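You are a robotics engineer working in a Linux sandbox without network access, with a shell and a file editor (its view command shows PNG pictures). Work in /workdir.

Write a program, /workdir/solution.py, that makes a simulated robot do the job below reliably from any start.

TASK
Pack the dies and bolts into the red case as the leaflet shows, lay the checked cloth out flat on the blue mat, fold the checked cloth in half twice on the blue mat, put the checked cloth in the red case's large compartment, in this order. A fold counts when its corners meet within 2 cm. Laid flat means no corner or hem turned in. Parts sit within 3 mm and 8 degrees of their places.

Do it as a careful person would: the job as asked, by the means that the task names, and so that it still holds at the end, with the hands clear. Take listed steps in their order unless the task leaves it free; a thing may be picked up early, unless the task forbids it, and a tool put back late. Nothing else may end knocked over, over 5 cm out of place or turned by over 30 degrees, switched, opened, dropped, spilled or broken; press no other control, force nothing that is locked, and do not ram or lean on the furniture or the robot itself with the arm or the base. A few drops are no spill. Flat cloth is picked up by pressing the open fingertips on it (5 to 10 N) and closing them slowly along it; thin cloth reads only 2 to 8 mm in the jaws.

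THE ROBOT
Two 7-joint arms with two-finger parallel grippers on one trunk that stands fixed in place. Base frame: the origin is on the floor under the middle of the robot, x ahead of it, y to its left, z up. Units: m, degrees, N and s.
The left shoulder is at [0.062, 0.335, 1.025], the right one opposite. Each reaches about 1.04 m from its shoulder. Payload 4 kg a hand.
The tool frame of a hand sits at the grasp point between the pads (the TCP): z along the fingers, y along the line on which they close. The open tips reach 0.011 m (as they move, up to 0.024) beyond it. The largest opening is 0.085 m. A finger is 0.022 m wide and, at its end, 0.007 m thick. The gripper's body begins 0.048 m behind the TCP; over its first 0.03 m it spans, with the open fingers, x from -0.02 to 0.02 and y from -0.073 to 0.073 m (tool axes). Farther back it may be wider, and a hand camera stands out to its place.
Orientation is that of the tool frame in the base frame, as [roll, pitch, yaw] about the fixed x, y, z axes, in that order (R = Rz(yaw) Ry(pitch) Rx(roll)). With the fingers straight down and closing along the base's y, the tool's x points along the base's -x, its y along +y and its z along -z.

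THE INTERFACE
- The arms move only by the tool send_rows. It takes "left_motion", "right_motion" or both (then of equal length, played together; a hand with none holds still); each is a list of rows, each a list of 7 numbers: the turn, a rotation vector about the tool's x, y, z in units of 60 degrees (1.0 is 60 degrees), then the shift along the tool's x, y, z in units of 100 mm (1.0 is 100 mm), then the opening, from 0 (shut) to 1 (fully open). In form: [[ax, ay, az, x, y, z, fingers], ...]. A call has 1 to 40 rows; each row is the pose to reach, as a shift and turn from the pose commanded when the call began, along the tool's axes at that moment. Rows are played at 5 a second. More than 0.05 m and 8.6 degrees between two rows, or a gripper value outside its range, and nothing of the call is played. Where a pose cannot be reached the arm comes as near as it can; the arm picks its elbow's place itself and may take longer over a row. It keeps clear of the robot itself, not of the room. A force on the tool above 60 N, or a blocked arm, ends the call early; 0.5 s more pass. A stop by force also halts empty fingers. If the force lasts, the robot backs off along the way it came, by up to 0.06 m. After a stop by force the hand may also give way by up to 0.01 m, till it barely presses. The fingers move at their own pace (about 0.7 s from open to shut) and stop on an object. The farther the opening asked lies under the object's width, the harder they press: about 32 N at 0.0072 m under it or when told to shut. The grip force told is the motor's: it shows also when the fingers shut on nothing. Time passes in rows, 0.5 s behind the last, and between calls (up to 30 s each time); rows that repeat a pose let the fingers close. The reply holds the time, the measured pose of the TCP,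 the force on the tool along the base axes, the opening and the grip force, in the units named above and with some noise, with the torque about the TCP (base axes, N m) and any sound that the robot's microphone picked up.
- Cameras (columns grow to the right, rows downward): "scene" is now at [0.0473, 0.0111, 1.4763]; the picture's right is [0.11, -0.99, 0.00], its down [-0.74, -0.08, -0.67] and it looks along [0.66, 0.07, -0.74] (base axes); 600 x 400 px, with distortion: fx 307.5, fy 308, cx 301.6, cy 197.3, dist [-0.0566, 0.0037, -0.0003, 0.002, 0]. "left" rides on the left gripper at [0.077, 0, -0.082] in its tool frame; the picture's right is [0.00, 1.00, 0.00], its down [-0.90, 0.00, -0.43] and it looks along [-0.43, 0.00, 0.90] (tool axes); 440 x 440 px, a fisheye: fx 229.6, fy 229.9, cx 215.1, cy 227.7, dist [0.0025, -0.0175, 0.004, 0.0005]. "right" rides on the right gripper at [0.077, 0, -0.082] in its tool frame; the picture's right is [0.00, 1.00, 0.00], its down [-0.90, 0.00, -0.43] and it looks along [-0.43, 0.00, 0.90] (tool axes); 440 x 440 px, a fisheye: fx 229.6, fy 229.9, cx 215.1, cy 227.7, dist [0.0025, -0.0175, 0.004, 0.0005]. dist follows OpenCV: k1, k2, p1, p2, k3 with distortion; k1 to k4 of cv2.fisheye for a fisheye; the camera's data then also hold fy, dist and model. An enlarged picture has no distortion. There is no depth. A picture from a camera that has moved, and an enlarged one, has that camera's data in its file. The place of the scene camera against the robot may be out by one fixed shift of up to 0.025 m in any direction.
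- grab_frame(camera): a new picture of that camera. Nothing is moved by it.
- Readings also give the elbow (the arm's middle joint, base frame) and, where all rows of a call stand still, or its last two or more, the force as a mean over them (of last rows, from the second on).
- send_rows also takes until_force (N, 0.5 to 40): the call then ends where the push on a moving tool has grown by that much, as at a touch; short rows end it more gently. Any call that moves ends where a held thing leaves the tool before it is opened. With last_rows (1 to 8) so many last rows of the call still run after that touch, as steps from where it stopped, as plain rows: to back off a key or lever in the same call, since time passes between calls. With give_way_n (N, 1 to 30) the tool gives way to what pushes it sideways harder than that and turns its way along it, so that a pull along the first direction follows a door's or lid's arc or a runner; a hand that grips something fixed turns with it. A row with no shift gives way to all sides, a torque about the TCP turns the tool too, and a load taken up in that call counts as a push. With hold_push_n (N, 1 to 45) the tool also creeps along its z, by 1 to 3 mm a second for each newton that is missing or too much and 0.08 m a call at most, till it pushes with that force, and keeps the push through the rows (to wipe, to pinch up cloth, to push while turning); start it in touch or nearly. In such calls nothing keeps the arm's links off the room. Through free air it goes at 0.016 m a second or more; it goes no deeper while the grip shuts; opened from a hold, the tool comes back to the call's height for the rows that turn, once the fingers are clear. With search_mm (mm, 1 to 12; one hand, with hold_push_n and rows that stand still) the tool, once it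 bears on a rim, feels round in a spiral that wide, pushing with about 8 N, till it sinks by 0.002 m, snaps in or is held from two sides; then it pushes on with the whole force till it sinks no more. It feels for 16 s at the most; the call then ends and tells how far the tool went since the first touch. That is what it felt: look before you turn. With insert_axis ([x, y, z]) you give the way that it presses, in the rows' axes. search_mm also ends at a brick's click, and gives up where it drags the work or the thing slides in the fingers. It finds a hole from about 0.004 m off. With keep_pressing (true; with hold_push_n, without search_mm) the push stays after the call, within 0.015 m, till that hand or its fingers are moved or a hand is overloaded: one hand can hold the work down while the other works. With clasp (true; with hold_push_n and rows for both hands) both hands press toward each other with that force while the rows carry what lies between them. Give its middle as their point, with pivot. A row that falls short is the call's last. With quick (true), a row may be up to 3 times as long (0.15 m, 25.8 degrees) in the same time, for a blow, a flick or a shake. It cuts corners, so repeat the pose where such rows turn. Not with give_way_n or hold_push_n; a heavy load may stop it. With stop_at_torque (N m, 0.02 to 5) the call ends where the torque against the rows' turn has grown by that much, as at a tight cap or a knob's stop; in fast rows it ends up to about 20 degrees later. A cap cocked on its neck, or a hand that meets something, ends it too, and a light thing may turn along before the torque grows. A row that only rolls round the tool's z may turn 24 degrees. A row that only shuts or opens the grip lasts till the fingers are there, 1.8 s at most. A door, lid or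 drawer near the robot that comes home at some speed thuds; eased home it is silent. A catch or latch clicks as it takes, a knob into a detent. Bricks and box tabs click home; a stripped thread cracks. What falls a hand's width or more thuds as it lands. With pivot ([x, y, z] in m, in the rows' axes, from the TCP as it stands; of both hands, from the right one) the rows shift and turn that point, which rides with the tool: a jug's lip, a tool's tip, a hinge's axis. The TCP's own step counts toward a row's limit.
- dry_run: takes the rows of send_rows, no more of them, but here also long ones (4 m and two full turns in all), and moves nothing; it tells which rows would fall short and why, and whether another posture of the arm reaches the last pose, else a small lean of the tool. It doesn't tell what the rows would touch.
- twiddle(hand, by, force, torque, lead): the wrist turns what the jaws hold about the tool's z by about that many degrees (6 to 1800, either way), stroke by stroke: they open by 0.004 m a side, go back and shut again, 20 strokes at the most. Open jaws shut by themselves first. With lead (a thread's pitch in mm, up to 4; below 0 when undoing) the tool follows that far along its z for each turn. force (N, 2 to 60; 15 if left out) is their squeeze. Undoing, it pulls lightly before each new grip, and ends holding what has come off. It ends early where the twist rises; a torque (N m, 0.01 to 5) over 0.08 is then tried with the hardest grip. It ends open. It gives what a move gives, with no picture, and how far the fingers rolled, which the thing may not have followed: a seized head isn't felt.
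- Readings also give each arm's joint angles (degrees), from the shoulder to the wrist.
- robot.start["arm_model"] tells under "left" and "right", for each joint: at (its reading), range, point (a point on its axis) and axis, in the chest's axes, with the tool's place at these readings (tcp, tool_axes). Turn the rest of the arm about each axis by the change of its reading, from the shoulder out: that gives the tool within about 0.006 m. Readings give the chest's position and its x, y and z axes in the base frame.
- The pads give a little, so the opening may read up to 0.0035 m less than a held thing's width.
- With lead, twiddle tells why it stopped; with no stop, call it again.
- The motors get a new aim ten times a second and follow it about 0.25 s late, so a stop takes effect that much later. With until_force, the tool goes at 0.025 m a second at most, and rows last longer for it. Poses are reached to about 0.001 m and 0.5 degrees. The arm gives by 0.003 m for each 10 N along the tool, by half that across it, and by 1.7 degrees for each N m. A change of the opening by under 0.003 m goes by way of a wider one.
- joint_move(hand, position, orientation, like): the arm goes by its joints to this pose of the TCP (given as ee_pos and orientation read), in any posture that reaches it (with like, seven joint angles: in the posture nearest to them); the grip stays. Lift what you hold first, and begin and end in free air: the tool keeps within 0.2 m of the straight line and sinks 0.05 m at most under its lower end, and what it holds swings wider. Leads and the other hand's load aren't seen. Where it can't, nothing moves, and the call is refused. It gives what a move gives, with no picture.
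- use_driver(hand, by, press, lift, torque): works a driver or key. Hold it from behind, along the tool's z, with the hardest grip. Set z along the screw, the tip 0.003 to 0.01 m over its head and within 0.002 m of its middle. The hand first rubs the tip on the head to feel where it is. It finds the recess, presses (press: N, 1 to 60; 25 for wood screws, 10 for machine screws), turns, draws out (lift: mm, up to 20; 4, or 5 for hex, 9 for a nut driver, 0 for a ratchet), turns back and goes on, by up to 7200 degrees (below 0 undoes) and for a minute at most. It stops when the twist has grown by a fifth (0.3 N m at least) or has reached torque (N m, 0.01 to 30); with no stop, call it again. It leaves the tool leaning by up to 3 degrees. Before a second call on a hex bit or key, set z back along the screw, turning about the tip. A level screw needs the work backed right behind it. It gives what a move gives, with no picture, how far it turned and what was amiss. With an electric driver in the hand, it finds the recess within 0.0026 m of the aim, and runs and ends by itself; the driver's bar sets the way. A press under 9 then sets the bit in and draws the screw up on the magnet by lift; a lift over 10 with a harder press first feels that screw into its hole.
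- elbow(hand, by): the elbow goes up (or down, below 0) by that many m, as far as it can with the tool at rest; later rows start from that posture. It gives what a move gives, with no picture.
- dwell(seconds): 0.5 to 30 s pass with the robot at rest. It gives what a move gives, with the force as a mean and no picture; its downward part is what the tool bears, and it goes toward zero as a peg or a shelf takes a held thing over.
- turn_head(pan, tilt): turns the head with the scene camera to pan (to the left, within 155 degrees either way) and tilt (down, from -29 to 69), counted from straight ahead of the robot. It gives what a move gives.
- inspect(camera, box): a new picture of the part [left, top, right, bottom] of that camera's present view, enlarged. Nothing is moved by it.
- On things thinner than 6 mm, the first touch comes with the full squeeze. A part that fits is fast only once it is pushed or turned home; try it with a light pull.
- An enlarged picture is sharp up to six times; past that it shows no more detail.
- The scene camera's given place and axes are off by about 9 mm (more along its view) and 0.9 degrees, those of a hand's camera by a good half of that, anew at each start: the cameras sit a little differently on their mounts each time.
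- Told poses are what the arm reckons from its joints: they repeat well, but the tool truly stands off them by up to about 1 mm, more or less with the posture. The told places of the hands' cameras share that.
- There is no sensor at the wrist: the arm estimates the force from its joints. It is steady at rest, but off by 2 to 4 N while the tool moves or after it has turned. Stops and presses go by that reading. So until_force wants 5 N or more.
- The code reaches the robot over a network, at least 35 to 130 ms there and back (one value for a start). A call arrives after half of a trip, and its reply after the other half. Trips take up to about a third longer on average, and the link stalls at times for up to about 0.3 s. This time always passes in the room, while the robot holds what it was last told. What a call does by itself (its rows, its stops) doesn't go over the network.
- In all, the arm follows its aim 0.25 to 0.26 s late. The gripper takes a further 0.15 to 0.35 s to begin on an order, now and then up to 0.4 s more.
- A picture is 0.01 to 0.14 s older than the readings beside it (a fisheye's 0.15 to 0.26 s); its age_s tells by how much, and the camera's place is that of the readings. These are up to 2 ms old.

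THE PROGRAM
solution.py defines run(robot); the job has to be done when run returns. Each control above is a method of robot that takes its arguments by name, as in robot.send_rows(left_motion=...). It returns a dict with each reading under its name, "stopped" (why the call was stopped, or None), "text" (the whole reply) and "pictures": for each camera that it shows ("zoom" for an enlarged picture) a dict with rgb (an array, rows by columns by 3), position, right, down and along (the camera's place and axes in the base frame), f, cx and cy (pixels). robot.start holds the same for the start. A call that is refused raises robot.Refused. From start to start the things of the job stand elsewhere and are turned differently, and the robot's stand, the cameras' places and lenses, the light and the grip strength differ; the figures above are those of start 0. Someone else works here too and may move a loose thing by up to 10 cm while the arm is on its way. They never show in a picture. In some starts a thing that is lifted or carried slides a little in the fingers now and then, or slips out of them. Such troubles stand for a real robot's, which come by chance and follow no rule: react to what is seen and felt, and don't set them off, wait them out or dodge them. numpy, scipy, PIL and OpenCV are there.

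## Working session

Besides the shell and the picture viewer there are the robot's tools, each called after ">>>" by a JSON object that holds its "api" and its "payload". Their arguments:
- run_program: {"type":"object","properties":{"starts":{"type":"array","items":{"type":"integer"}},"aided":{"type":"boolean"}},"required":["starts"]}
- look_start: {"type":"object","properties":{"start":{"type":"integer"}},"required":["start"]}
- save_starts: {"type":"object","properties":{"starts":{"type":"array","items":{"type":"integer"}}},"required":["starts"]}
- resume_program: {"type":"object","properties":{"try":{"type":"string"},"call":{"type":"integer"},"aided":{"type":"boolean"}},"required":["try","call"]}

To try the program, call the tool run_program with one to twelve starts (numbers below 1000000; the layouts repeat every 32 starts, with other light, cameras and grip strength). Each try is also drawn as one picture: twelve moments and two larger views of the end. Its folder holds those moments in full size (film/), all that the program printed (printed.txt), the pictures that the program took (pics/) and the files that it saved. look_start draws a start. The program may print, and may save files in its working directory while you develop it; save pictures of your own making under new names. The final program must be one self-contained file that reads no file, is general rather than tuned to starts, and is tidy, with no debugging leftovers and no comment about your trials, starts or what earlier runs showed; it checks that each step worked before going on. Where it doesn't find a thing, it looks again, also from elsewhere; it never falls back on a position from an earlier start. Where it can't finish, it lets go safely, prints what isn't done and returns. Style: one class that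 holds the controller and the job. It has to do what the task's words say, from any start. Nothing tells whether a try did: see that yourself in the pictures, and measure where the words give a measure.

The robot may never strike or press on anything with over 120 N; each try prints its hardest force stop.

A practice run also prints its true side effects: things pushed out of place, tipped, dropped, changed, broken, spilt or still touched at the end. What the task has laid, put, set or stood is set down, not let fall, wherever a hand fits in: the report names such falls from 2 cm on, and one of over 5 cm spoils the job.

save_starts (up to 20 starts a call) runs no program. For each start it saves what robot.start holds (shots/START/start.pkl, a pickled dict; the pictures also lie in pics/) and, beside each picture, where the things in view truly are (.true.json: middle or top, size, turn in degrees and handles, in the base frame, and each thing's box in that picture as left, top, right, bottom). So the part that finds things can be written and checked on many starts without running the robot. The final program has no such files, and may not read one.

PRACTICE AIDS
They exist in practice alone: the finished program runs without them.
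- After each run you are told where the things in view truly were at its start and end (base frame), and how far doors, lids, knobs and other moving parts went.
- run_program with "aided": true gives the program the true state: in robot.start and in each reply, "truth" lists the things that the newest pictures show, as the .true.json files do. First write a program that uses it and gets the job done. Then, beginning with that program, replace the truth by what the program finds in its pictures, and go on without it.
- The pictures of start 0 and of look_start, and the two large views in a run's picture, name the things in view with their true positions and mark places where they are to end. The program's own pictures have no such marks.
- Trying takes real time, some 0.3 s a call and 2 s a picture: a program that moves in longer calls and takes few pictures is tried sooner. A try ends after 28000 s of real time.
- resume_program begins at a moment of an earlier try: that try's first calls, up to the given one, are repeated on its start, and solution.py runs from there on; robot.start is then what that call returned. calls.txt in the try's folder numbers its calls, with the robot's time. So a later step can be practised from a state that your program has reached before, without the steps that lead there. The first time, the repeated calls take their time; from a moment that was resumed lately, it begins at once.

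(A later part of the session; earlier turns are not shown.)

```bash
cd /workdir && sed -n 331,630p src/40_cloth.py; cat exp/dev.py exp/w1.py exp/g0.py
```

```text
        for tip in cloth.tips:
            for end in self.hem_ends(cloth, tip) if tip.corner else ():
                odds = np.interp(length(end - tip.point), (0.09, 0.12, 0.2), (0, 0.45, 0.7))
                pairs.append((odds, np.array([tip.point, end])))
        for points in self.lifted_by[-1:]:
            pairs = [(odds * (0.3 if odds < 0.8 and length(pair[:, None] - points).min(1).max() < 0.06
                              else 1), pair) for odds, pair in pairs]
        return sorted((pair for pair in pairs if pair[0] > 0.12), key=lambda pair: -pair[0])

    def plan_spread(self, cloth, points, gap):
        """How to lift the cloth by two points, the left hand's first, and which way to lay it.

        It is laid toward the side that the held hem faces, or that hem would end turned over."""
        chord = bearing(points[0] - points[1])
        facing = np.sign((points.mean(0) - cloth.outline.mean(0)) @ direction(chord + 90))
        options = []
        for across in (0, 90, 180):
            heading = across + 90 * facing
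            place = CLOTH_PLACE - (0.015 * (across != 90), 0)
            end = place + 0.125 * direction(heading)
            middles = (self.trailing(end, heading, 0.24, 0.035) if heading
                       else self.over_edge(at_height(end, 0.007), 0.24))
            cost = self.strain(self.abreast(middles, across, 0.22)) + 0.3 * abs(wrap(across - chord))
            backhand = (heading != 0) * (150 if cloth.area > 0.6 * CLOTH_SIDE ** 2 else 50)
            options.append((cost + backhand + self.strain([points]), across, middles))
        cost, across, middles = min(options, key=lambda option: option[0])
        if np.isinf(cost):
            return cost, None, across, middles
        poses, awkward = self.pair_up({
            hand: self.tip_choices(hand, cloth, point, chord + 90, gap)
            for hand, point in zip(HANDS, points)})
        if poses and length(fingertips(poses["left"]) - fingertips(poses["right"])) < 0.07:
            cost = np.inf
        return cost + awkward, poses, across, middles

    def span(self):
        return length(fingertips(self.pose("left")) - fingertips(self.pose("right")))

    def draw_taut(self, across):
        """Moves the hands apart till the cloth pulls, or as far as one hem could reach."""
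        outward = at_height(direction(across), 0) * max(CLOTH_SIDE - self.span(), 0.002) / 2
        self.move({hand: [changed(self.pose(hand), sign * outward)]
                   for hand, sign in zip(HANDS, (1, -1))}, 0.004, until_force=5)

    def spread_once(self, cloth, gap):
        """Lifts the cloth in both hands and lays it down again; False if a pinch missed."""
        plans = [(odds, *self.plan_spread(cloth, points, gap))
                 for odds, pair in self.pairs_to_lift(cloth)[:5] for points in (pair, pair[::-1])]
        plans = [plan for plan in plans if np.isfinite(plan[1])]
        if not plans:
            self.trail_out(self.spot_by_edge(cloth))
            return True
        odds, cost, poses, across, middles = max(plans, key=lambda plan: plan[0] - plan[1] / 600)
        self.note("PAIR", odds, cost, across, [fingertips(p)[:2] for p in poses.values()], [p[3:5] for p in poses.values()])
        caught = self.pinch(poses, np.mean([fingertips(pose)[:2] for pose in poses.values()], axis=0))
        if caught:
            left, right = (fingertips(self.pose(hand)) for hand in HANDS)
            turn = wrap(across - bearing(left - right))
            lean = 30 * unit(middles[-1, :2] - middles[0, :2])
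            over = at_height(middles[[0, -1]].mean(0), 0.28)
            if self.hoist(poses, over, (over + middles[0]) / 2, turn, min(self.span() - 0.005, 0.22), lean):
                self.draw_taut(across)
            self.note("SPAN", self.span(), [self.width(h) for h in HANDS])
            stations = self.abreast(middles, across, self.span() - 0.008)
            self.carry(poses, stations, turn, np.outer((1, 1, 1, 0.55, 0.45), lean))
            self.lifted_by.append(stations[-1, :, :2])
        self.let_go(HANDS)
        return caught

    def spot_by_edge(self, cloth):
        """Some spot of the cloth, near its outline, that has room for both fingertips."""
        ground = level_grid((0, 0), MAP_HALF, MAP_STEP)
        spots = ground[np.abs(cloth.depth - min(0.026, cloth.depth.max())) < 0.002]
        return spots[self.chance.integers(len(spots))]

    def smooth(self, cloth, axis):
        """Draws the cloth across the mat by two corners: wrinkles sink, and what is tucked under
        rolls out behind.  It goes along the given axis, to the side that has more room."""
        corners = self.four_corners(cloth)
        middle = corners.mean(0)
        wish = np.eye(2)[axis] * np.sign(CLOTH_PLACE[axis] - middle[axis])
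        hems = np.stack([corners, np.roll(corners, -1, axis=0)], axis=1)
        hem = hems[np.argmax(hems.mean(1) @ wish)]
        ahead = turned(unit(hem[0] - hem[1]), 90)
        way = ahead * np.clip(CLOTH_PLACE @ wish + CLOTH_ROOM[axis] - (hem @ wish).max(), 0.015, 0.08)
        way[1 - axis] = np.clip((CLOTH_PLACE - middle)[1 - axis], *way[1 - axis] + length(way) * np.array([-0.3, 0.3]))
        plans = []
        for ends in (hem, hem[::-1]):
            spots = ends + 0.018 * unit(middle - ends)
            poses, cost = self.pair_up({hand: self.spot_choices(hand, spot + way * (wish[X] > 0), 0.002)
                                        for hand, spot in zip(HANDS, spots)})
            plans.append((cost, poses, spots))
        cost, poses, spots = min(plans, key=lambda plan: plan[0])
        self.note("SMOOTH", cost, way)
        if poses:
            poses = {hand: changed(pose, at_height(-way * (wish[X] > 0), 0)) for hand, pose in poses.items()}
            self.stroke(poses, way + 0.007 * unit(spots - spots.mean(0)), 0.03 * unit(spots - middle))
        return poses is not None

    def iron(self, corner, outward, layers):
        """Glides the fingers out over a corner that stands up, and presses it down."""
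        spot, headings = corner - 0.012 * direction(outward), outward + np.arange(0, 360, 45)
        poses = self.handiest({hand: self.touch_choices(hand, spot, headings, 0, 0.006, range(-12, 55, 6))
                               for hand in HANDS})
        self.stroke({hand: changed(pose, UP * LAYER * (layers - 1)) for hand, pose in poses.items()},
                    [0.001 * direction(outward)], [0.045 * direction(outward)])

    def spread_cloth(self):
        """Lays the cloth out flat on the mat and returns it as seen.

        A curl at a corner's very tip is put up with once it has outlasted several smoothings."""
        gap, areas, smoothed, nearly = PINCH_GAP, [], np.zeros(2), 0
        for _ in range(50):
            cloth = self.look_at_cloth()
            if cloth is None or cloth.area < 0.014:
                self.trail_out(self.find_heap())
                continue
            areas.append(cloth.area / CLOTH_SIDE ** 2)
            nearly += areas[-1] > 0.93
            blunt = [corner for corner in self.four_corners(cloth)
                     if not any(tip.corner and length(tip.point - corner) < 0.015 for tip in cloth.tips)]
            if (areas[-1] > 0.945 and (not blunt or nearly > 6)
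                    and self.has_shape(cloth, (1, 1), min(0.0115 + 0.0004 * nearly, 0.02))):
                return cloth
            stalled = len(areas) > 2 and areas[-1] - areas[-3] < 0.3 * (0.94 - areas[-3])
            if areas[-1] < 0.8 or stalled or len(areas) > 6:
                gap = PINCH_GAP if self.spread_once(cloth, gap) else min(gap + 0.005, 0.045)
                areas, smoothed = [], np.zeros(2)
            elif blunt and areas[-1] > 0.93 and len(areas) % 3 == 0:
                for corner in blunt:
                    outward = bearing(corner - cloth.outline.mean(0))
                    self.iron(corner + 0.01 * direction(outward), outward, 1)
            else:
                axis = np.argmax(length(self.flaws(cloth, (1, 1)).T) * 0.6 ** (smoothed // 2) * (0.7, 1))
                if not self.smooth(cloth, axis):
                    self.smooth(cloth, 1 - axis)
                smoothed[axis] += 1

    # ------------------------------------------------------------------ folding and stowing

    def plan_fold(self, ends):
        """How the left and the right hand take the ends of a crease and lay it down."""
        chord = bearing(ends[0] - ends[1])
        turn = wrap(90 - chord)
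        middles = self.over_edge(at_height(CREASE_PLACE, 0.007), CLOTH_SIDE / 2 - 0.013)
        stations = self.abreast(middles, 90, length(ends[0] - ends[1]) - 0.03)
        if abs(turn) > 120 or np.isinf(self.strain([at_height(ends, 0), *stations])):
            return np.inf, None, stations, turn
        poses, cost = self.pair_up({
            hand: self.touch_choices(hand, end + 0.014 * direction(inward), (inward, inward + 180),
                                     (0, 10), PINCH_GAP)
            for hand, end, inward in zip(HANDS, ends, (chord + 180, chord))})
        if poses:
            cost += 0.3 * abs(turn) + self.plan_carry(poses, stations, turn)[1]
        return cost, poses, stations, turn

    def fold_by_crease(self, cloth):
        """Lifts the cloth at both ends of a middle line, so that its halves hang side by side,
        and lays it down with that crease on the far side."""
        plans = [self.plan_fold(ends) for line in self.middle_lines(cloth) for ends in (line, line[::-1])]
        cost, poses, stations, turn = min(plans, key=lambda plan: plan[0])
        if np.isinf(cost):
            raise RuntimeError("the arms cannot reach the crease")
        self.note("FOLD", cost, turn, [fingertips(p)[:2] for p in poses.values()], [p[3:5] for p in poses.values()])
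        if caught := self.pinch(poses):
            left, right = (fingertips(pose) for pose in poses.values())
            self.hoist(poses, (left + right) / 2, stations[0].mean(0), turn, length(left - right) - 0.002)
            self.carry(poses, stations, turn, step=0.025)
        self.let_go(HANDS, 0.013, (0.022 * caught, 0))

    def plan_scoop(self, edge, inward, points, leans):
        """A hand and its poses to scoop up all layers at an edge and take them through points.

        One fingertip stands flat on the cloth, the other on the mat beside it.  The leans tilt
        the hand about the edge, its wrist toward the cloth's side."""
        spot = at_height(edge + (SCOOP_GAP / 2 - 0.004) * direction(inward), MAT_TOP)
        options = itertools.product((0, -6, 6, 12), range(-18, 37, 6), (1, 0.7, 0.4), (1, -1), HANDS)
        for first, last, ease, side, hand in sorted(options, key=lambda o: 6 * abs(o[0]) + abs(o[1]) - 40 * o[2]):
            heading = [inward - 90 * side]
            way = np.vstack([touching(spot, heading, first, SCOOP_TILT * side, SCOOP_GAP),
                             touching(points, heading, np.linspace(first, last, len(points)), side * ease * leans, 0)])
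            if self.usable(hand, way).all():
                self.note("SCOOP", hand, first, last, ease, side)
                return hand, way
        raise RuntimeError("the cloth's edge is out of reach")

    def turn_over(self, cloth):
        """Lays the left end of the once folded cloth on its right end."""
        corners = self.four_corners(cloth)
        edge, goal = 0.42 * corners[[0, 3]] + 0.58 * corners[[1, 2]]
        ahead = unit(goal - edge)
        shares, heights, leans = np.transpose([(0.22, 0.055, 0), (0.5, 0.08, -12),
                                               (0.8, 0.055, -30), (1, 0.012, -36)])
        points = edge + HEM * ahead + np.outer(shares, goal - edge - 2 * HEM * ahead - (0.002, 0))
        hand, way = self.plan_scoop(edge, bearing(ahead), at_height(points, heights), leans)
        if caught := self.pinch({hand: way[0]}, goal, SCOOP_PUSH):
            self.go({hand: way[1:]}, step=0.025)
        self.let_go([hand], 0.014, 0.03 * ahead * caught)
        if caught:
            self.iron(corners[2], bearing(ahead) - 35, 4)

    def top_corner(self, lines, near):
        """Where a map of the red lines puts the folded cloth's uppermost corner, near right;
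        None if their pattern is broken."""
        lines = np.minimum(lines, np.percentile(lines[lines > 0.3 * lines.max()], 30))
        lines = cv2.GaussianBlur(lines, (0, 0), 1.5)
        model = combinations(LINES, np.linspace(0.014, 0.104, 30))
        model = np.vstack([model, model[:, ::-1]])
        places = level_grid(near, 0.022, 0.001).reshape(-1, 1, 2)
        models = np.array([turned(model, angle) for angle in range(-16, 17, 2)])[:, None] + places
        scores = on_map(lines, models).mean(-1)
        best = np.unravel_index(np.argmax(scores), scores.shape)
        shown = on_map(lines, models[best] + level_grid((0, 0), 0.003, 0.0015).reshape(-1, 1, 2)).max(0)
        stretches = shown.reshape(-1, 10).mean(1) / np.median(shown)
        self.note("TOP", ((places[best[1], 0] - near) * 1000).round(), np.sort(stretches)[:4].round(2))
        return places[best[1], 0] if (stretches < 0.5).sum() < 2 else None

    def square_up(self, cloth, corner):
        """Slides the upper half until its corners lie on the lower half's; returns the cloth as
        seen, or None where they do not come to meet."""
        for tries_left in (2, 1, 0):
            top = self.top_corner(cloth.lines, corner) if self.has_shape(cloth, (0.5, 0.5), 0.025) else None
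            if top is None:
                break
            off = corner[Y] + 0.003 - top[Y]
            if abs(off) < 0.006 or not tries_left:
                meet = max(length(top - corner), length(self.four_corners(cloth)[2] - corner)) < 0.014
                return cloth if meet and self.has_shape(cloth, (0.5, 0.5), 0.018) else None
            spot = corner + (0.06, 0.066 + 0.025 * np.sign(off))
            poses = self.handiest({hand: self.spot_choices(hand, spot, 0.002) for hand in HANDS})
            self.stroke({hand: changed(pose, UP * 3 * LAYER) for hand, pose in poses.items()}, [(0, off)])
            cloth = self.look_at_cloth(4)
        return None

    def fold_once(self, cloth, fold, layers):
        """Makes a fold, again while the fingers miss the cloth, and returns the cloth as seen."""
        for _ in range(3):
            fold(cloth)
            before, cloth = cloth, self.look_at_cloth(layers)
            if cloth is None or cloth.area < 0.94 * before.area:
                break
        return cloth

    def fold_twice(self, cloth):
        """Folds the flat cloth in half twice; returns it as seen, or None where a fold went wrong."""
        cloth = self.fold_once(cloth, self.fold_by_crease, 2)
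        if not self.has_shape(cloth, (0.5, 1), 0.016):
            return None
        return self.square_up(self.fold_once(cloth, self.turn_over, 4), self.four_corners(cloth)[2])

    def is_stowed(self):
        """Whether the cloth lies folded in the compartment, with the walls bare all round."""
        middle, hand = self.in_case(COMPARTMENT)[:2], self.packer
        self.take_turn(hand, self.viewpoint(hand, middle, 0.13, 0.3, -self.outward(hand, middle)))
        picture = self.enlarge(hand, at_height(level_grid(middle, 0.13, 0.01), 0.01))
        ground = level_grid((0, 0), MAP_HALF, MAP_STEP)
        rgb = self.colours(picture, self.in_case(COMPARTMENT + ground, CASE_FLOOR + 3 * LAYER))
        covered = largest_patch((redness(rgb) < 0.15) & (np.abs(ground) < 0.087).all(-1))
        covered = ndimage.binary_fill_holes(covered)
        walls = self.case_walls()[0][:, None] + at_height(level_grid((0, 0), 0.003, 0.001).reshape(-1, 2), 0)
        hidden = (redness(self.colours(picture, walls)) < 0.15).all(1).sum() * 0.002
        self.note("STOWED", covered.sum() * MAP_STEP ** 2 / CLOTH_SIDE ** 2, hidden)
        if hidden > 0.01 or not 0.2 < covered.sum() * (MAP_STEP / CLOTH_SIDE) ** 2 < 0.29:
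            return False
        corner = ground[covered][np.argmax(ground[covered] @ CORNERS[2])]
        top = self.top_corner(self.red_lines(rgb) * ndimage.binary_erosion(covered, disc(3)), corner)
        return top is not None and length(top - corner) < 0.02

    def stow_cloth(self, cloth):
        """Takes the folded cloth by its open end and draws it over the case's wall into the
        compartment; True if it then lies there as it should."""
        asides, heights = (0.15, 0.11, 0.025, -0.015, -0.034), (0.035, 0.05, 0.05, 0.03, 0.009)
        points = self.in_case(COMPARTMENT + np.outer(asides, (0, 1)), heights)
        for _ in range(4):
            crease, edge = self.middle_lines(cloth)[0]
            hand, way = self.plan_scoop(edge, bearing(crease - edge), points, np.zeros(5))
            if self.pinch({hand: way[0]}, crease, SCOOP_PUSH):
                way[:, HEADING] += wrap(self.case[3] - way[0, HEADING], 90)
                self.lost_at = points[2, :2]
                self.go({hand: way[1:]}, step=0.025)
                self.let_go([hand], 0.03)
                return self.is_stowed()
            self.let_go([hand])
            cloth = self.look_at_cloth(4)
            if not self.has_shape(cloth, (0.5, 0.5), 0.018):
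                break
        return False

    def put_cloth_away(self):
        """Spreads, folds and stows the cloth; where a step goes wrong, it is spread out again."""
        for _ in range(8):
            cloth = self.fold_twice(self.spread_cloth())
            if cloth:
                self.check_case()
                if self.stow_cloth(cloth):
                    return
        raise RuntimeError("the cloth does not stay folded")
import os, time, json, pickle, traceback
np.set_printoptions(precision=4, suppress=True, linewidth=200)
class Dev(DieSetJob):
    CAP=1000; REAL=3000
    def __init__(self, robot):
        self.n=0; self.t0=time.time(); self.log=open('log.txt','w'); self.pics=0
        super().__init__(robot); pickle.dump(dict(robot.start),open('start.pkl','wb'))
    def note(self,*a):
        print(f"[{self.n} {self.readings['clock']:.0f}s {time.time()-self.t0:.0f}r]",*a,file=self.log,flush=True)
    def state(self):
        return {k:v for k,v in self.__dict__.items() if k not in('robot','log','readings','first_pictures','t0','pics','loose','packed')}|dict(mirages=[],loose_=[(x.shape.name,*x[1:]) for x in self.loose],packed_=[SEATS.index(x) for x in self.packed])
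    def call(self,control,**kw):
        self.n+=1
        if self.readings['clock']>self.CAP or time.time()-self.t0>self.REAL or os.path.exists('/workdir/STOP'): raise TimeoutError('cap')
        r=super().call(control,**kw)
        if control in('grab_frame','inspect'):
            p=dict(next(iter(r['pictures'].values())),camera=kw['camera'])
            pickle.dump(dict(pic=p,state=self.state(),readings={k:v for k,v in self.readings.items() if k!='pictures'}),open(f'p{self.n:03d}.pkl','wb'))
            self.note(' ',control,kw)
        else:
            hs=[h for h in HANDS if h+'_motion' in kw or kw.get('hand')==h]
            self.note(' ',control,{k:(len(v) if 'motion' in k else v) for k,v in kw.items() if k not in('position','orientation','like','hand')},*[f"{h[0]}{self.pose(h).round(4)} F{r[h+'_ft_force']} w{r[h+'_gripper_width']} g{r[h+'_grasp_force']} e{self.to_table(h,r[h+'_elbow'],np.eye(3))[0].round(2)} j{self.joints(h).round().astype(int).tolist()}" for h in hs],(r['stopped'] or '')[:150],{k:v for k,v in r.items() if not k.startswith(('left_','right_','chest','head')) and 'joints allow' not in k and k not in('stopped','text','clock','truth','pictures')} or '')
        return r
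    def true(self,name):
        return [t for t in self.readings.get('truth',[]) if name in t['name']]
    def tt(self,p): return self.to_table(self.near_hand,p,np.eye(3))[0]
    def own(self):
        c=self.true('checked cloth')
        return np.array([self.tt(p) for p in c[0]['own_corners']]) if c else np.full((4,3),9.)
    def peek(self,box=None):
        p=self.first_pictures['scene']
        px=self.project(p,np.array([[-.2,.25,0],[-.2,-.25,0],[.2,.25,.36],[.2,-.25,.36]]) if box is None else np.array(box))
        self.call('inspect',camera='scene',box=[int(v) for v in (*np.maximum(px.min(0),0),*np.minimum(px.max(0),(600,400)))])
    def look_at_cloth(self,*a,**k):
        c=super().look_at_cloth(*a,**k); t=self.true('checked cloth')
        self.note('CLOTH',c and round(c.area,4),self.own().round(3).tolist(),t and (t[0]['lies_open'],t[0]['top_z']))
        return c
    @classmethod
    def resume(cls,robot,run,upto=9999):
        import glob,re
        if '_' not in run:
            key=lambda d:abs(np.array(pickle.load(open(sorted(glob.glob(d+'/p*.pkl'))[-1],'rb'))['readings']['head pan, tilt'])-robot.start['head pan, tilt']).sum()
            run=min(glob.glob(f'/workdir/runs/{run}_*'),key=key).split('/')[-1]; print(run)
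        s=cls.__new__(cls); d=pickle.load(open([f for f in sorted(glob.glob(f'/workdir/runs/{run}/p*.pkl')) if int(f[-7:-4])<=upto][-1],'rb'))
        s.__dict__.update(d['state']); s.loose=[Sighting({q.shape.name:q.shape for q in SEATS}[x[0]],*x[1:]) for x in d['state'].get('loose_',[])]; s.packed=[SEATS[i] for i in d['state'].get('packed_',[])]; s.robot=robot; s.n=0; s.t0=time.time(); s.log=open('log.txt','w')
        s.readings={**d['readings'],**robot.start}
        st=pickle.load(open(glob.glob(f"/workdir/runs/*_start{run.split('start')[1]}/start.pkl")[0],'rb'))
        now=s.readings; s.readings=st; s.first_pictures={n:s.prepare(st['pictures'][n],n) for n in s.frame}; s.readings=now
        s.gap={h:(s.width(h) if s.readings[h+'_grasp_force']<3 else 0) for h in HANDS}
        return s
class E(Dev):
    REAL=3300; CAP=1500
    def move_on(self,seen,seat):
        super().move_on(seen,seat)
        self.note('TRUE',[(self.tt(t['centre']).round(3).tolist(),t['tilt']) for t in self.true(seat.shape.name) if 'centre' in t])
    def flaws(self,c,size):
        f=super().flaws(c,size); self.note('flaw',f.round(4),sum(t.corner for t in c.tips),round(f.max(),4)); return f
    def is_stowed(self):
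        r=super().is_stowed(); self.note('CLOTH',0,self.own().round(3).tolist(),(0,)); return r
def run(robot):
    s=E(robot); v=int(robot.start['pictures']['scene']['f']*10); s.LEAN=(24,54)[v%2]; s.note('VAR',s.LEAN)
    try: s.work()
    except Exception: s.note(traceback.format_exc()); print('EXC')
class C(Dev):
    """cloth-only practice: the mat is cleared by the truth"""
    def hang(self,tag):
        t=self.true('checked cloth'); self.note('HANG',tag,(self.own()*1000).round().astype(int).tolist(),t and round(t[0]['top_z']-.74,3),[self.width(h) for h in HANDS])
    def flaws(self,c,size):
        f=super().flaws(c,size); self.note('flaw',f.round(4),sum(t.corner for t in c.tips),round(f.max(),4)); return f
    def pinch(self,*a):
        r=super().pinch(*a); self.hang('pinch'); return r
    def carry(self,*a,**k):
        r=super().carry(*a,**k); self.hang('carry'); return r
    def stroke(self,*a):
        super().stroke(*a); self.hang('stroke')
    def is_stowed(self):
        r=super().is_stowed(); self.note('CLOTH',0,self.own().round(3).tolist(),(0,)); return r
    def clear_mat(self,T):
        P=[self.tt(t['centre']) for t in T if ('die' in t['name'] or 'bolt' in t['name']) and 'case' not in t['name'] and 'centre' in t]
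        N=[t['name'] for t in T if ('die' in t['name'] or 'bolt' in t['name']) and 'case' not in t['name'] and 'centre' in t]
        for i,c in enumerate(P):
            if c[1]<.205 and 'die' in N[i]:
                h='left'; G=level_grid((-.125,.31),(.055,.05),.01).reshape(-1,2)
                d=G[np.argmax(length(G[:,None]-np.array(P)[:,:2]).min(1))]; P[i]=np.array([*d,c[2]])
                for pt in range(0,70,5):
                    g=np.array([*c+UP*.015,0,pt,0,.06]); g[0]-=.012*np.sin(np.radians(pt)); g[2]-=.012*(1-np.cos(np.radians(pt))); e=changed(g,P[i]-c)
                    if self.usable(h,np.array([g,e])).all(): break
                self.take_turn(h,g); self.move({h:[changed(g,gap=0)]*2+[changed(g,UP*.06,gap=0),changed(e,UP*.06,gap=0),changed(e,gap=0),changed(e,gap=0),e,e]})
    def begin(self):
        T=self.robot.start['truth']; self.find_workplace(); self.clear_mat(T); self.readings['truth']=T
        self.find_case(); self.readings['truth']=T
        self.trail_out(self.tt(self.true('checked cloth')[0]['centre'])[:2])
    def unfold(self,c,way):
        o=self.own(); p=o[np.argmax(o[:,2]),:2]; K=self.four_corners(c); p=K[np.argmin(length(K-p))]
        poses=self.handiest({h:self.tip_choices(h,c,p,bearing(K.mean(0)-p),PINCH_GAP) for h in HANDS}); h,=poses
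        if self.pinch(poses):
            q=fingertips(poses[h])[:2]; d=way*np.sign((K.mean(0)-q)@way)
            self.carry(poses,[[at_height(q+d*k,z)] for k,z in((.06,.08),(.15,.08),(.21,.008))])
        self.let_go([h])
```

```bash
cd /workdir/tools && cat t26.py ld.py ed.py build.py; cat t2.py fake.py t1.py; cat ps.py | head -40
```

```text
from ld import *
ims=[];lab=[]
for st,n,name in ((94,146,'small spigot'),(94,158,'small spigot'),(67,160,'large spigot'),(67,176,'large spigot'),(67,220,'large spigot')):
    s,p=load(f'/workdir/runs/031_start{st}/p{n:03d}.pkl'); t=s.true(name)
    print(st,n,t and {k:(s.tt(v).round(4) if k=='centre' else v) for k,v in t[0].items() if k not in('name','box','size')})
    ims.append(cv2.resize(bgr(p),(300,300))); lab.append(f'{st} {n}')
mont(ims,5,'/workdir/view/a.png',1,lab)
import sys,pickle,glob,re; sys.path.insert(0,'/workdir/tools')
from core import *
import core
from mont import mont
np.set_printoptions(precision=4,suppress=True,linewidth=200)
class U(pickle.Unpickler):
    def find_class(s,m,n):
        try: return super().find_class(m,n)
        except Exception: return getattr(core,n)
def load(f):
    d=U(open(f,'rb')).load(); s=DieSetJob.__new__(DieSetJob); s.white_balance=dict.fromkeys(('left','right','scene'),1.); s.__dict__.update(d['state']); s.readings=d['readings']; s.note=print
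    s.loose=[Sighting({q.shape.name:q.shape for q in SEATS}[x[0]],*x[1:]) for x in d['state'].get('loose_',[])]; s.packed=[SEATS[i] for i in d['state'].get('packed_',[])]
    p=s.prepare(d['pic'],d['pic']['camera']); s.cam=p['camera']
    s.tt=lambda q:s.to_table(s.cam,q,np.eye(3))[0]
    s.true=lambda n:[t for t in s.readings.get('truth',[]) if n in t['name']]
    return s,p
def top(s,p,c=(0,0),half=.18,step=.001,z=.003):
    return np.nan_to_num(s.colours(p,at_height(level_grid(c,half,step),z)))[::-1,::-1,::-1].clip(0,255).astype(np.uint8).copy()
def bgr(p): return p['rgb'][...,::-1].astype(np.uint8).copy()
def recal(d):
    """calibration of an old run, redone with the present code"""
    fs=sorted(glob.glob(d+'/p*.pkl')); s,_=load(fs[7]); st=pickle.load(open(f"/workdir/shots/{d.split('start')[1]}/start.pkl",'rb'))
    for k in (0,3):
        V=[load(f)[1] for f in fs[k:k+3]]; h=V[0]['camera']; s.readings=st; V=[s.prepare(st['pictures'][h],h)]+V; s.readings=load(fs[k+2])[0].readings; s.chance=np.random.default_rng(0); s.e=s.calibrate(h,V)
    return s
def upd(f,s0):
    s,p=load(f); s.frame=s0.frame; s.mount=s0.mount; s.white_balance=s0.white_balance; s.chance=np.random.default_rng(0); return s,p
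def sub(f,a,b,new):
    f='/workdir/'+f;s=open(f).read();i=s.index(a);j=s.index(b,i+1) if b else len(s);open(f,'w').write(s[:i]+new+s[j:])
def rep(f,a,new):
    f='/workdir/'+f;s=open(f).read();assert s.count(a)==1,(s.count(a),a);open(f,'w').write(s.replace(a,new))
import sys,glob
src=''.join(open(f).read() for f in sorted(glob.glob('/workdir/src/*.py')))
open('/workdir/tools/core.py','w').write(src)
for f in sys.argv[1:]: src+='\n'+open(f).read()
open('/workdir/solution.py','w').write(src)
from t1 import *
import sys
def synth(j,c,size,ang=0):
    g=level_grid((0,0),MAP_HALF,MAP_STEP); m=(np.abs(turned(g-c,-ang))<np.divide(size,2)).all(-1)
    rgb=np.where(m[...,None],np.float32([180,175,155]),np.float32(MAT_COLOUR)); col=j.colours; j.colours=lambda *a:rgb
    r=j.cloth_in(None); j.colours=col; return r
for n in map(int,sys.argv[1:] if __name__=='__main__' else []):
    f,j=ready(n);t=time.time(); j.case=np.array([-.005,-.305,0,0]); j.packer=j.nearest_hand(j.in_case((.09,0)))
    def rep(w):
        print(n,w,'room %.3f arms %.3f t %.0f swings %d short %d cpu %.1f'%(f.worst,f.worst2,f.t,f.swings,f.short,time.time()-t),flush=True); f.worst=f.worst2=1
    S=CLOTH_SIDE; Q=[]
    def look():
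        h=j.near_hand; j.take_turn(h,j.viewpoint(h,np.zeros(2),.17,.36,-j.outward(h,np.zeros(2)))); return Q.pop(0)
    j.look_at_cloth=look; j.is_stowed=lambda:True
    rep('start'); j.trail_out(np.array([.14,.28]),np.array([.11,-.1]),-90); rep('aside'); j.trail_out(np.array([.14,.28])); rep('trail')
    Q.append(synth(j,(0,0),(.2,.2),30)); j.spread_once(look(),.03); rep('spread')
    j.note=lambda *a:print(*a) if a[0]!='CARRY' else 0
    for c,ax in(((0,.02),1),((0,-.02),1),((-.03,0),0),((0,0),0)): Q.append(synth(j,c,(S,S),5)); j.smooth(look(),ax); rep('smooth')
    Q+=[synth(j,(0,.02),(S,S),5),synth(j,(-.068,0),(S/2,S),1),synth(j,(-.068,0),(S/2,S/2),1)]; c=j.fold_twice(look()); rep('fold')
    j.stow_cloth(c); rep('stow'); j.retreat(); rep('end')
"""kinematics-only stand-in for the robot, to check plans offline"""
from common import *
from core import *
import time
np.set_printoptions(precision=4,suppress=True,linewidth=200)
class Fake:
    class Refused(Exception): pass
    def __init__(s,n):
        s.start=start(n); s.k=DieSetJob(s); s.r=dict(s.start); s.n=n
        m=[t for t in truth(n) if t['name']=='blue mat'][0]
        s.true=np.array([*m['top'][:2],.74,m['yaw']+90])
        for f in s.k.frame.values(): f[:]=s.true
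        s.k.table_ends=[-9,.443]; s.k.readings=s.r; s.worst=1;s.worst2=1; s.t=0; s.swings=0; s.short=0; s.bad=[]
    def setq(s,h,q,gap=None):
        k=s.k;_,_,p,A=k.chain(h,q[None]);T=Rotation.from_euler('z',s.true[3],degrees=True).as_matrix()
        s.r[h+'_joint angles']=q.tolist();s.r[h+'_ee_pos']=(T@p[0]+s.true[:3]).tolist();s.r[h+'_orientation']=Rotation.from_matrix(T@A[0]).as_euler('xyz',degrees=True).tolist()
        if gap is not None:k.gap[h]=gap;s.r[h+'_gripper_width']=max(gap,.002)
        b=k.arm_balls(h,q[None],k.pose(h)[None]);o=k.other(h)
        s.worst=min(s.worst,k.room_clearance(b)[0]);s.worst2=min(s.worst2,k.arms_clearance(b,k.arm_balls(o,k.joints(o)[None],k.pose(o)[None]))[0])
    def joint_move(s,hand,position,orientation,like):
        s.t+=np.abs(s.k.joints(hand)-like).max()/20+.8;s.swings+=1
        for q in np.linspace(s.k.joints(hand),like,20): s.setq(hand,q)
        return dict(s.r,stopped=None,text="")
    def send_rows(s,left_motion=None,right_motion=None,**kw):
        M={h:np.array(m) for h,m in(('left',left_motion),('right',right_motion)) if m}
        P={h:s.k.pose(h) for h in M};s.t+=.6
        for h,m in M.items():
            mm=np.vstack([np.zeros(7),m]);R=Rotation.from_rotvec(mm[:,:3]*60,degrees=True)
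            lim=3 if kw.get('quick') else 1
            assert length(np.diff(mm[:,3:6],axis=0)).max()<=.5*lim and np.degrees((R[:-1].inv()*R[1:]).magnitude()).max()<=8.6*lim
        for i in range(len(next(iter(M.values())))):
            dt=.2
            for h,m in M.items():
                A=tool_axes(P[h]);e=Rotation.from_matrix(A@Rotation.from_rotvec(m[i,:3]*60,degrees=True).as_matrix()).as_euler('xyz',degrees=True)
                q,ok=s.k.follow(h,s.k.joints(h)[None],np.array([[*(P[h][:3]+A@m[i,3:6]*.1),e[2],-e[1],e[0]-180,0]]),5)
                s.short+=not ok[0]
                if not ok[0]: s.bad.append((h,i,q[0].round(),s.k.pose(h).round(2)))
                dt=max(dt,np.abs(q[0]-s.k.joints(h)).max()/35);s.setq(h,q[0],m[i,6]*OPEN)
            s.t+=dt
        return dict(s.r,stopped=None,text="")
    def grab_frame(s,camera): return dict(pictures=s.start['pictures'])
if __name__=='__main__':
  for n in range(32):
    f=Fake(n);j=DieSetJob(f);t=time.time()
    P=list(j.first_pictures.values());ok=j.find_mat(P);j.find_table_ends(P);e=j.frame['left']-f.true;ends=np.array(j.table_ends)
    def cal(h,v): j.frame[h]=f.true.copy()
    j.calibrate=cal;ft=j.find_table_ends;j.find_table_ends=lambda p:ft(p) if len(p)==3 else 0
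    vp=j.viewpoint
    def vv(*a):
        p=vp(*a)
        if n in(0,1,3):print('   ',a[0],p)
        return p
    j.viewpoint=vv
    j.find_workplace()
    print(n,ok,e,ends,'room %.3f arms %.3f t %.0f swings %d short %d cpu %.1f'%(f.worst,f.worst2,f.t,f.swings,f.short,time.time()-t),[j.rest[h][[0,1,3]] for h in HANDS] if n in(0,1,3,5,24) else '')
from fake import *
def ready(n,cls=DieSetJob):
    f=Fake(n);j=cls(f);j.find_front_edge=lambda p:0;j.front_edge=-.205
    def cal(h,v): j.frame[h]=f.true.copy()
    j.calibrate=cal;j.find_table_ends=lambda p:0;j.table_ends=[-np.inf,.435];j.note=print;j.peek=lambda:0
    j.find_workplace();return f,j
if __name__=='__main__':
    f,j=ready(0);t=time.time()
    def rep(): print('room %.3f arms %.3f t %.0f swings %d short %d cpu %.1f'%(f.worst,f.worst2,f.t,f.swings,f.short,time.time()-t))
    h='left'
    for c,turn,sl in(((-.05,.31),0,10),((-.05,.1),0,10),((-.05,.31),45,35),((.14,.28),0,10)):
        c=np.array(c);j.take_turn(h,j.viewpoint(h,c,.15,.3,turn,sl));print(j.pose(h));rep()
    j.pinch({h:j.pinch_choices(h,np.array([.06,.3,0]),0)[0][0]});j.trail(h,-135);rep()
    j.travel({h: j.viewpoint(h, np.zeros(2), 0.17, 0.36), 'right': j.rest['right']});print(j.pose(h));rep()
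    cost,poses,pair=j.plan_pair([Tip(np.array([.13,.13]),-135,90,1),Tip(np.array([-.13,-.13]),45,90,1)],90);print(cost,poses)
    j.pinch(poses);rep();j.lay_out(pair,90);rep()
# compact parts log: ps.py RUNPREFIX ; uneventful moves are shown as one letter
import sys,re,glob
N=r'-?\d*\.?\d+(?:e-?\d+)?'
for d in sorted(glob.glob(f'/workdir/runs/{sys.argv[1]}*'),key=lambda d:int(d.split('start')[1])):
    o=[];cur=[];odd=False;last=''
    def flush():
        global cur,odd
        if cur: o.append(' '.join(cur)+';' if odd else cur[0].split(':')[1][:2])
        cur=[];odd=False
    for l in open(d+'/log.txt'):
        m=re.match(r'\[(\d+) (\d+)s \d+r\] (\S*)(.*)',l)
        if not m: continue
        n,t,k,r=m.groups(); v=[float(x) for x in re.findall(N,r)]
        if k=='CLOTH': break
        last=t
        if k=='MOVE':
            flush(); w=r.split(); nm='bo' if w[0]=='bolt' else w[0][0]+w[1][1].upper()
            cur=[f"#{n}:{nm}{'L' if 'left' in r else 'R'}p{v[5]:.0f}>{v[12]:.0f}c{v[0]:.0f}"+('' if 'True' in r else '~mat')]; odd='True' not in r
        elif k=='CLOSE':
            s=v[6:]; cur.append('C%.0f'%(100*s[0])+('/%.0f'%(100*max(s)) if len(s)>1 else '')); odd|=max(s)>s[0]+.03 or s[0]<.4
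        elif k=='HOLD': cur.append('H%.0f(%.0f,%.0f,%.0fd)'%(100*v[6],v[0]*1000,v[2]*1000,v[4])); odd|=v[6]<.35 or abs(v[4])>4
        elif k=='SEAT': cur.append('S%.0f'%(100*v[4])); odd|=v[4]<.35
        elif k=='LOWER': cur.append('L%.0f'%(1000*v[2])); odd|=v[2]>.004
        elif k=='FELT': cur.append('F%.1f,%.1f,%.0f'%tuple(1000*x for x in v)); odd=True
        elif k=='SEATED':
            if cur: cur.append('Z%.0f,%.0f'%(100*v[3],1000*v[2])); odd|=v[3]<.4
        elif k=='CASE':
            if cur: odd=True
            flush(); o.append('CASE%.0f'%(100*v[4]))
        elif k=='SURVEY': flush(); o.append('sv%d'%r.count(';'))
        elif k=='TROUBLE': odd=True; flush(); o.append('<<'+r.strip()[:28]+'>>')
        elif 'left the tool' in r: cur.append(f'SLIP#{n}'); odd=True
        elif 'out of reach' in r: cur.append(f'OOR#{n}'); odd=True
        elif 'stopped' in r and 'as much as was asked' not in r: cur.append(f'STOP#{n}'); odd=True
        elif "'until_force': 12" in r and 'stopped' in r: cur.append(f'BUMP#{n}'); odd=True
    flush(); print(d.split('start')[1]+':',*o,f'[{last}s]')
```

```bash
cd /workdir/runs && grep -E "CLOSE|SURVEY|MOVE|TRUE|HOLD|TROUBLE" 031_start94/log.txt | sed -n '14,40p' | cut -c1-230; echo; grep -E "CLOSE|SURVEY|MOVE|TRUE|HOLD|TROUBLE" 031_start67/log.txt | sed -n '14,44p' | cut -c1-230
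```

```text
[90 198s 337r] CLOSE medium socket die [-0.0909 -0.0481  0.002 ] [0. 0. 1.] [0.68]
[96 207s 350r] HOLD [-0.0006  0.0004  0.0004] [ 0.  -0.7  0. ] 0.65
[103 217s 367r] TRUE [([0.114, -0.297, 0.016], 0)]
[103 217s 370r] MOVE large socket die 65.0 left [-0.1499  0.3727  0.0316 56.6313 30.      0.      0.058 ] [ -0.0945  -0.0453   0.0336 -60.975   30.       0.       0.047 ] [-0.093 -0.048  0.002] False
[105 223s 376r] CLOSE large socket die [-0.1472  0.3757  0.    ] [0. 0. 1.] [0.74]
[112 236s 393r] TRUE [([-0.114, 0.12, 0.015], 0)]
[116 242s 402r] SURVEY large spigot die [-0.111  0.309  0.001]  0.63; medium spigot die [-0.155  0.247 -0.   ]  0.64; small spigot die [ 0.045  0.222 -0.001]  0.58; bolt [-0.028  0.125  0.002]  0.60; bolt [-0.028  0.292  0.003]  0
[116 242s 404r] MOVE large socket die 9.0 right [-0.1153  0.1202  0.0336 59.8424 24.      0.      0.058 ] [  0.1152  -0.3571   0.0356 -12.1152  24.       0.       0.047 ] [ 0.1161 -0.3573  0.004 ] True
[118 249s 410r] CLOSE large socket die [-0.114   0.1216  0.002 ] [0. 0. 1.] [0.68]
[124 259s 425r] HOLD [-0.0003  0.0003  0.0011] [ 0.  -0.7  0. ] 0.67
[131 269s 439r] TRUE [([0.114, -0.358, 0.017], 0)]
[131 269s 441r] MOVE small spigot die 50.0 left [ 0.0427  0.2221  0.0344 -4.538  24.      0.      0.04  ] [ -0.0949  -0.0469   0.0364 -30.975   24.       0.       0.029 ] [-0.093 -0.048  0.002] False
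[133 275s 446r] CLOSE small spigot die [0.0455 0.2213 0.    ] [0. 0. 1.] [0.61]
[140 288s 459r] TRUE [([0.047, 0.205, 0.011], 100)]
[144 294s 478r] SURVEY large spigot die [-0.111  0.309  0.001]  0.63; medium spigot die [-0.155  0.247 -0.   ]  0.64; bolt [-0.028  0.125  0.002]  0.60; bolt [-0.028  0.292  0.003]  0.49; small spigot die [0.043 0.205 0.019] [ 0. 
[144 294s 481r] MOVE small spigot die 319.0 left [ 0.0373  0.191   0.0208 69.0616 60.      0.      0.04  ] [ -0.0935  -0.0483   0.0296  30.     -21.4801   0.       0.029 ] [-0.093 -0.048  0.014] False
[146 311s 494r] CLOSE small spigot die [0.0492 0.2046 0.019 ] [ 0.  0. -1.] [0.33, 0.22, 0.19, 0.11, 0.14]
[146 311s 494r] TRUE [([0.047, 0.205, 0.011], 100)]
[150 318s 517r] SURVEY large spigot die [-0.111  0.309  0.001]  0.63; medium spigot die [-0.155  0.247 -0.   ]  0.64; bolt [-0.028  0.125  0.002]  0.60; bolt [-0.028  0.292  0.003]  0.49; small spigot die [-0.015  0.264  0.019] [ 
[150 318s 522r] MOVE small spigot die 356.0 left [-0.0189  0.2489  0.0208 73.8957 60.      0.      0.04  ] [ -0.0935  -0.0483   0.0296  30.     -21.4801   0.       0.029 ] [-0.093 -0.048  0.014] False
[152 336s 539r] CLOSE small spigot die [-0.0132  0.2629  0.    ] [0. 0. 1.] [0.18, 0.3, 0.16, 0.18, 0.26]
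[152 336s 539r] TRUE [([0.047, 0.205, 0.011], 100)]
[156 343s 561r] SURVEY large spigot die [-0.111  0.309  0.001]  0.63; medium spigot die [-0.155  0.247 -0.   ]  0.64; bolt [-0.028  0.125  0.002]  0.60; bolt [-0.028  0.292  0.003]  0.49; small spigot die [0.041 0.209 0.02 ] [ 0. 
[156 343s 565r] MOVE small spigot die 333.0 right [ 0.0361  0.1945  0.0208 71.8557 60.      0.      0.04  ] [ -0.0941  -0.0474   0.0295 -30.     -21.4801   0.       0.029 ] [-0.093 -0.048  0.014] False
[158 364s 582r] CLOSE small spigot die [0.0486 0.2066 0.0198] [ 0.  0. -1.] [0.34, 0.22, 0.18, 0.12, 0.18]
[158 364s 582r] TRUE [([0.047, 0.205, 0.011], 100)]
[162 372s 594r] SURVEY large spigot die [-0.111  0.309  0.001]  0.63; medium spigot die [-0.155  0.247 -0.   ]  0.64; bolt [-0.028  0.125  0.002]  0.60; bolt [-0.028  0.292  0.003]  0.49; small spigot die [ 0.045  0.205 -0.003]  0

[83 175s 251r] MOVE large socket die 8.0 right [-0.1135  0.049   0.0336 -0.1824 24.      0.      0.058 ] [ 0.1135 -0.3577  0.0356 18.8825 24.      0.      0.047 ] [ 0.1144 -0.3574  0.004 ] True
[85 180s 256r] CLOSE large socket die [-0.1118  0.0496  0.002 ] [0. 0. 1.] [0.48, 0.48, 0.26, 0.24, 0.27, 0.3]
[91 191s 268r] HOLD [-0.0017  0.0003  0.0019] [-0.  -0.2 -0. ] 0.7
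[98 202s 284r] TRUE [([0.116, -0.359, 0.017], 0)]
[98 202s 286r] MOVE small spigot die 5.0 right [ 0.0651  0.1341  0.0364 23.7354 24.      0.      0.04  ] [  0.0533  -0.2427   0.0384 -28.8741  24.       0.       0.029 ] [ 0.0552 -0.2438  0.004 ] True
[100 207s 292r] CLOSE small spigot die [0.0676 0.135  0.002 ] [0. 0. 1.] [0.5]
[106 217s 302r] HOLD [-0.0017  0.0002  0.0024] [ 0.  -0.9  0. ] 0.56
[113 227s 317r] TRUE [([0.057, -0.243, 0.015], 0)]
[113 227s 318r] MOVE medium spigot die 6.0 right [-0.0397  0.0891  0.0358 12.1249 24.      0.      0.045 ] [  0.0541  -0.2946   0.0378 -35.159   24.       0.       0.034 ] [ 0.0557 -0.2957  0.004 ] True
[115 232s 323r] CLOSE medium spigot die [-0.0365  0.0896  0.002 ] [0. 0. 1.] [0.51]
[121 242s 339r] HOLD [-0.0011  0.0002  0.0026] [ 0.  -0.2  0. ] 0.58
[128 253s 356r] TRUE [([0.057, -0.296, 0.016], 0)]
[128 253s 358r] MOVE large spigot die 5.0 right [-0.0975  0.2515  0.0327 42.6542 24.      0.      0.052 ] [  0.0539  -0.3571   0.0367 -42.5502  24.       0.       0.041 ] [ 0.055  -0.3581  0.004 ] True
[130 259s 364r] CLOSE large spigot die [-0.0952  0.253   0.    ] [0. 0. 1.] [0.53]
[143 281s 391r] TRUE [([-0.038, -0.117, 0.015], 0)]
[147 287s 399r] SURVEY bolt [-0.085  0.312 -0.002]  0.48; bolt [-0.045  0.214 -0.   ]  0.47; large spigot die [-0.039 -0.119 -0.001]  0.63;
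[147 287s 400r] MOVE large spigot die 15.0 right [-0.0392 -0.1204  0.0347 64.5074 24.      0.      0.052 ] [  0.0547  -0.3579   0.0367 -42.62    24.       0.       0.041 ] [ 0.0558 -0.3588  0.004 ] True
[149 294s 406r] CLOSE large spigot die [-0.0382 -0.1179  0.002 ] [0. 0. 1.] [0.5]
[160 322s 440r] HOLD [ 0.0037  0.0001 -0.0024] [-0.  16.6 -0. ] 0.16
[174 345s 470r] TRUE [([-0.1, -0.013, 0.019], 97)]
[174 345s 472r] MOVE large spigot die 18.0 right [ -0.0898  -0.0074   0.0343 127.1363  24.       0.       0.052 ] [ 0.0509 -0.3245  0.0363 21.4032 24.      0.      0.041 ] [ 0.0551 -0.3244  0.004 ] True
[176 354s 481r] CLOSE large spigot die [-0.0914 -0.0091  0.002 ] [0. 0. 1.] [0.21, 0.22, 0.18]
[176 354s 481r] TRUE [([-0.1, -0.013, 0.019], 97)]
[180 361s 507r] SURVEY bolt [-0.085  0.312 -0.002]  0.48; bolt [-0.045  0.214 -0.   ]  0.47; large spigot die [-0.105 -0.015  0.029] [ 0.  0. -1.] 0.39;
[180 361s 515r] MOVE large spigot die 269.0 right [ -0.0982  -0.0201   0.0254 142.3214  42.       0.       0.052 ] [ -0.0967  -0.0102   0.0276  30.     -41.0146   0.       0.041 ] [-0.093 -0.008  0.02 ] False
[182 390s 542r] CLOSE large spigot die [-0.0965 -0.0113  0.002 ] [0. 0. 1.] [0.25, 0.29, 0.15]
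[182 390s 542r] TRUE [([-0.1, -0.013, 0.019], 97)]
[186 397s 568r] SURVEY bolt [-0.085  0.312 -0.002]  0.48; bolt [-0.045  0.214 -0.   ]  0.47; large spigot die [-0.209 -0.135  0.015] [ 1.   0.  -0.1] 0.36;
[186 397s 572r] MOVE large spigot die 130.0 right [ -0.1853  -0.135    0.0257   0.     -42.       0.       0.052 ] [ -0.0822  -0.0164   0.0246 142.1363  55.0379   0.       0.041 ] [-0.093 -0.008  0.002] False
[188 420s 589r] CLOSE bolt [-0.2108 -0.137   0.    ] [0. 0. 1.] [0.07, 0.08, 0.13]
[188 420s 589r] TRUE [([-0.1, -0.013, 0.019], 97)]
```

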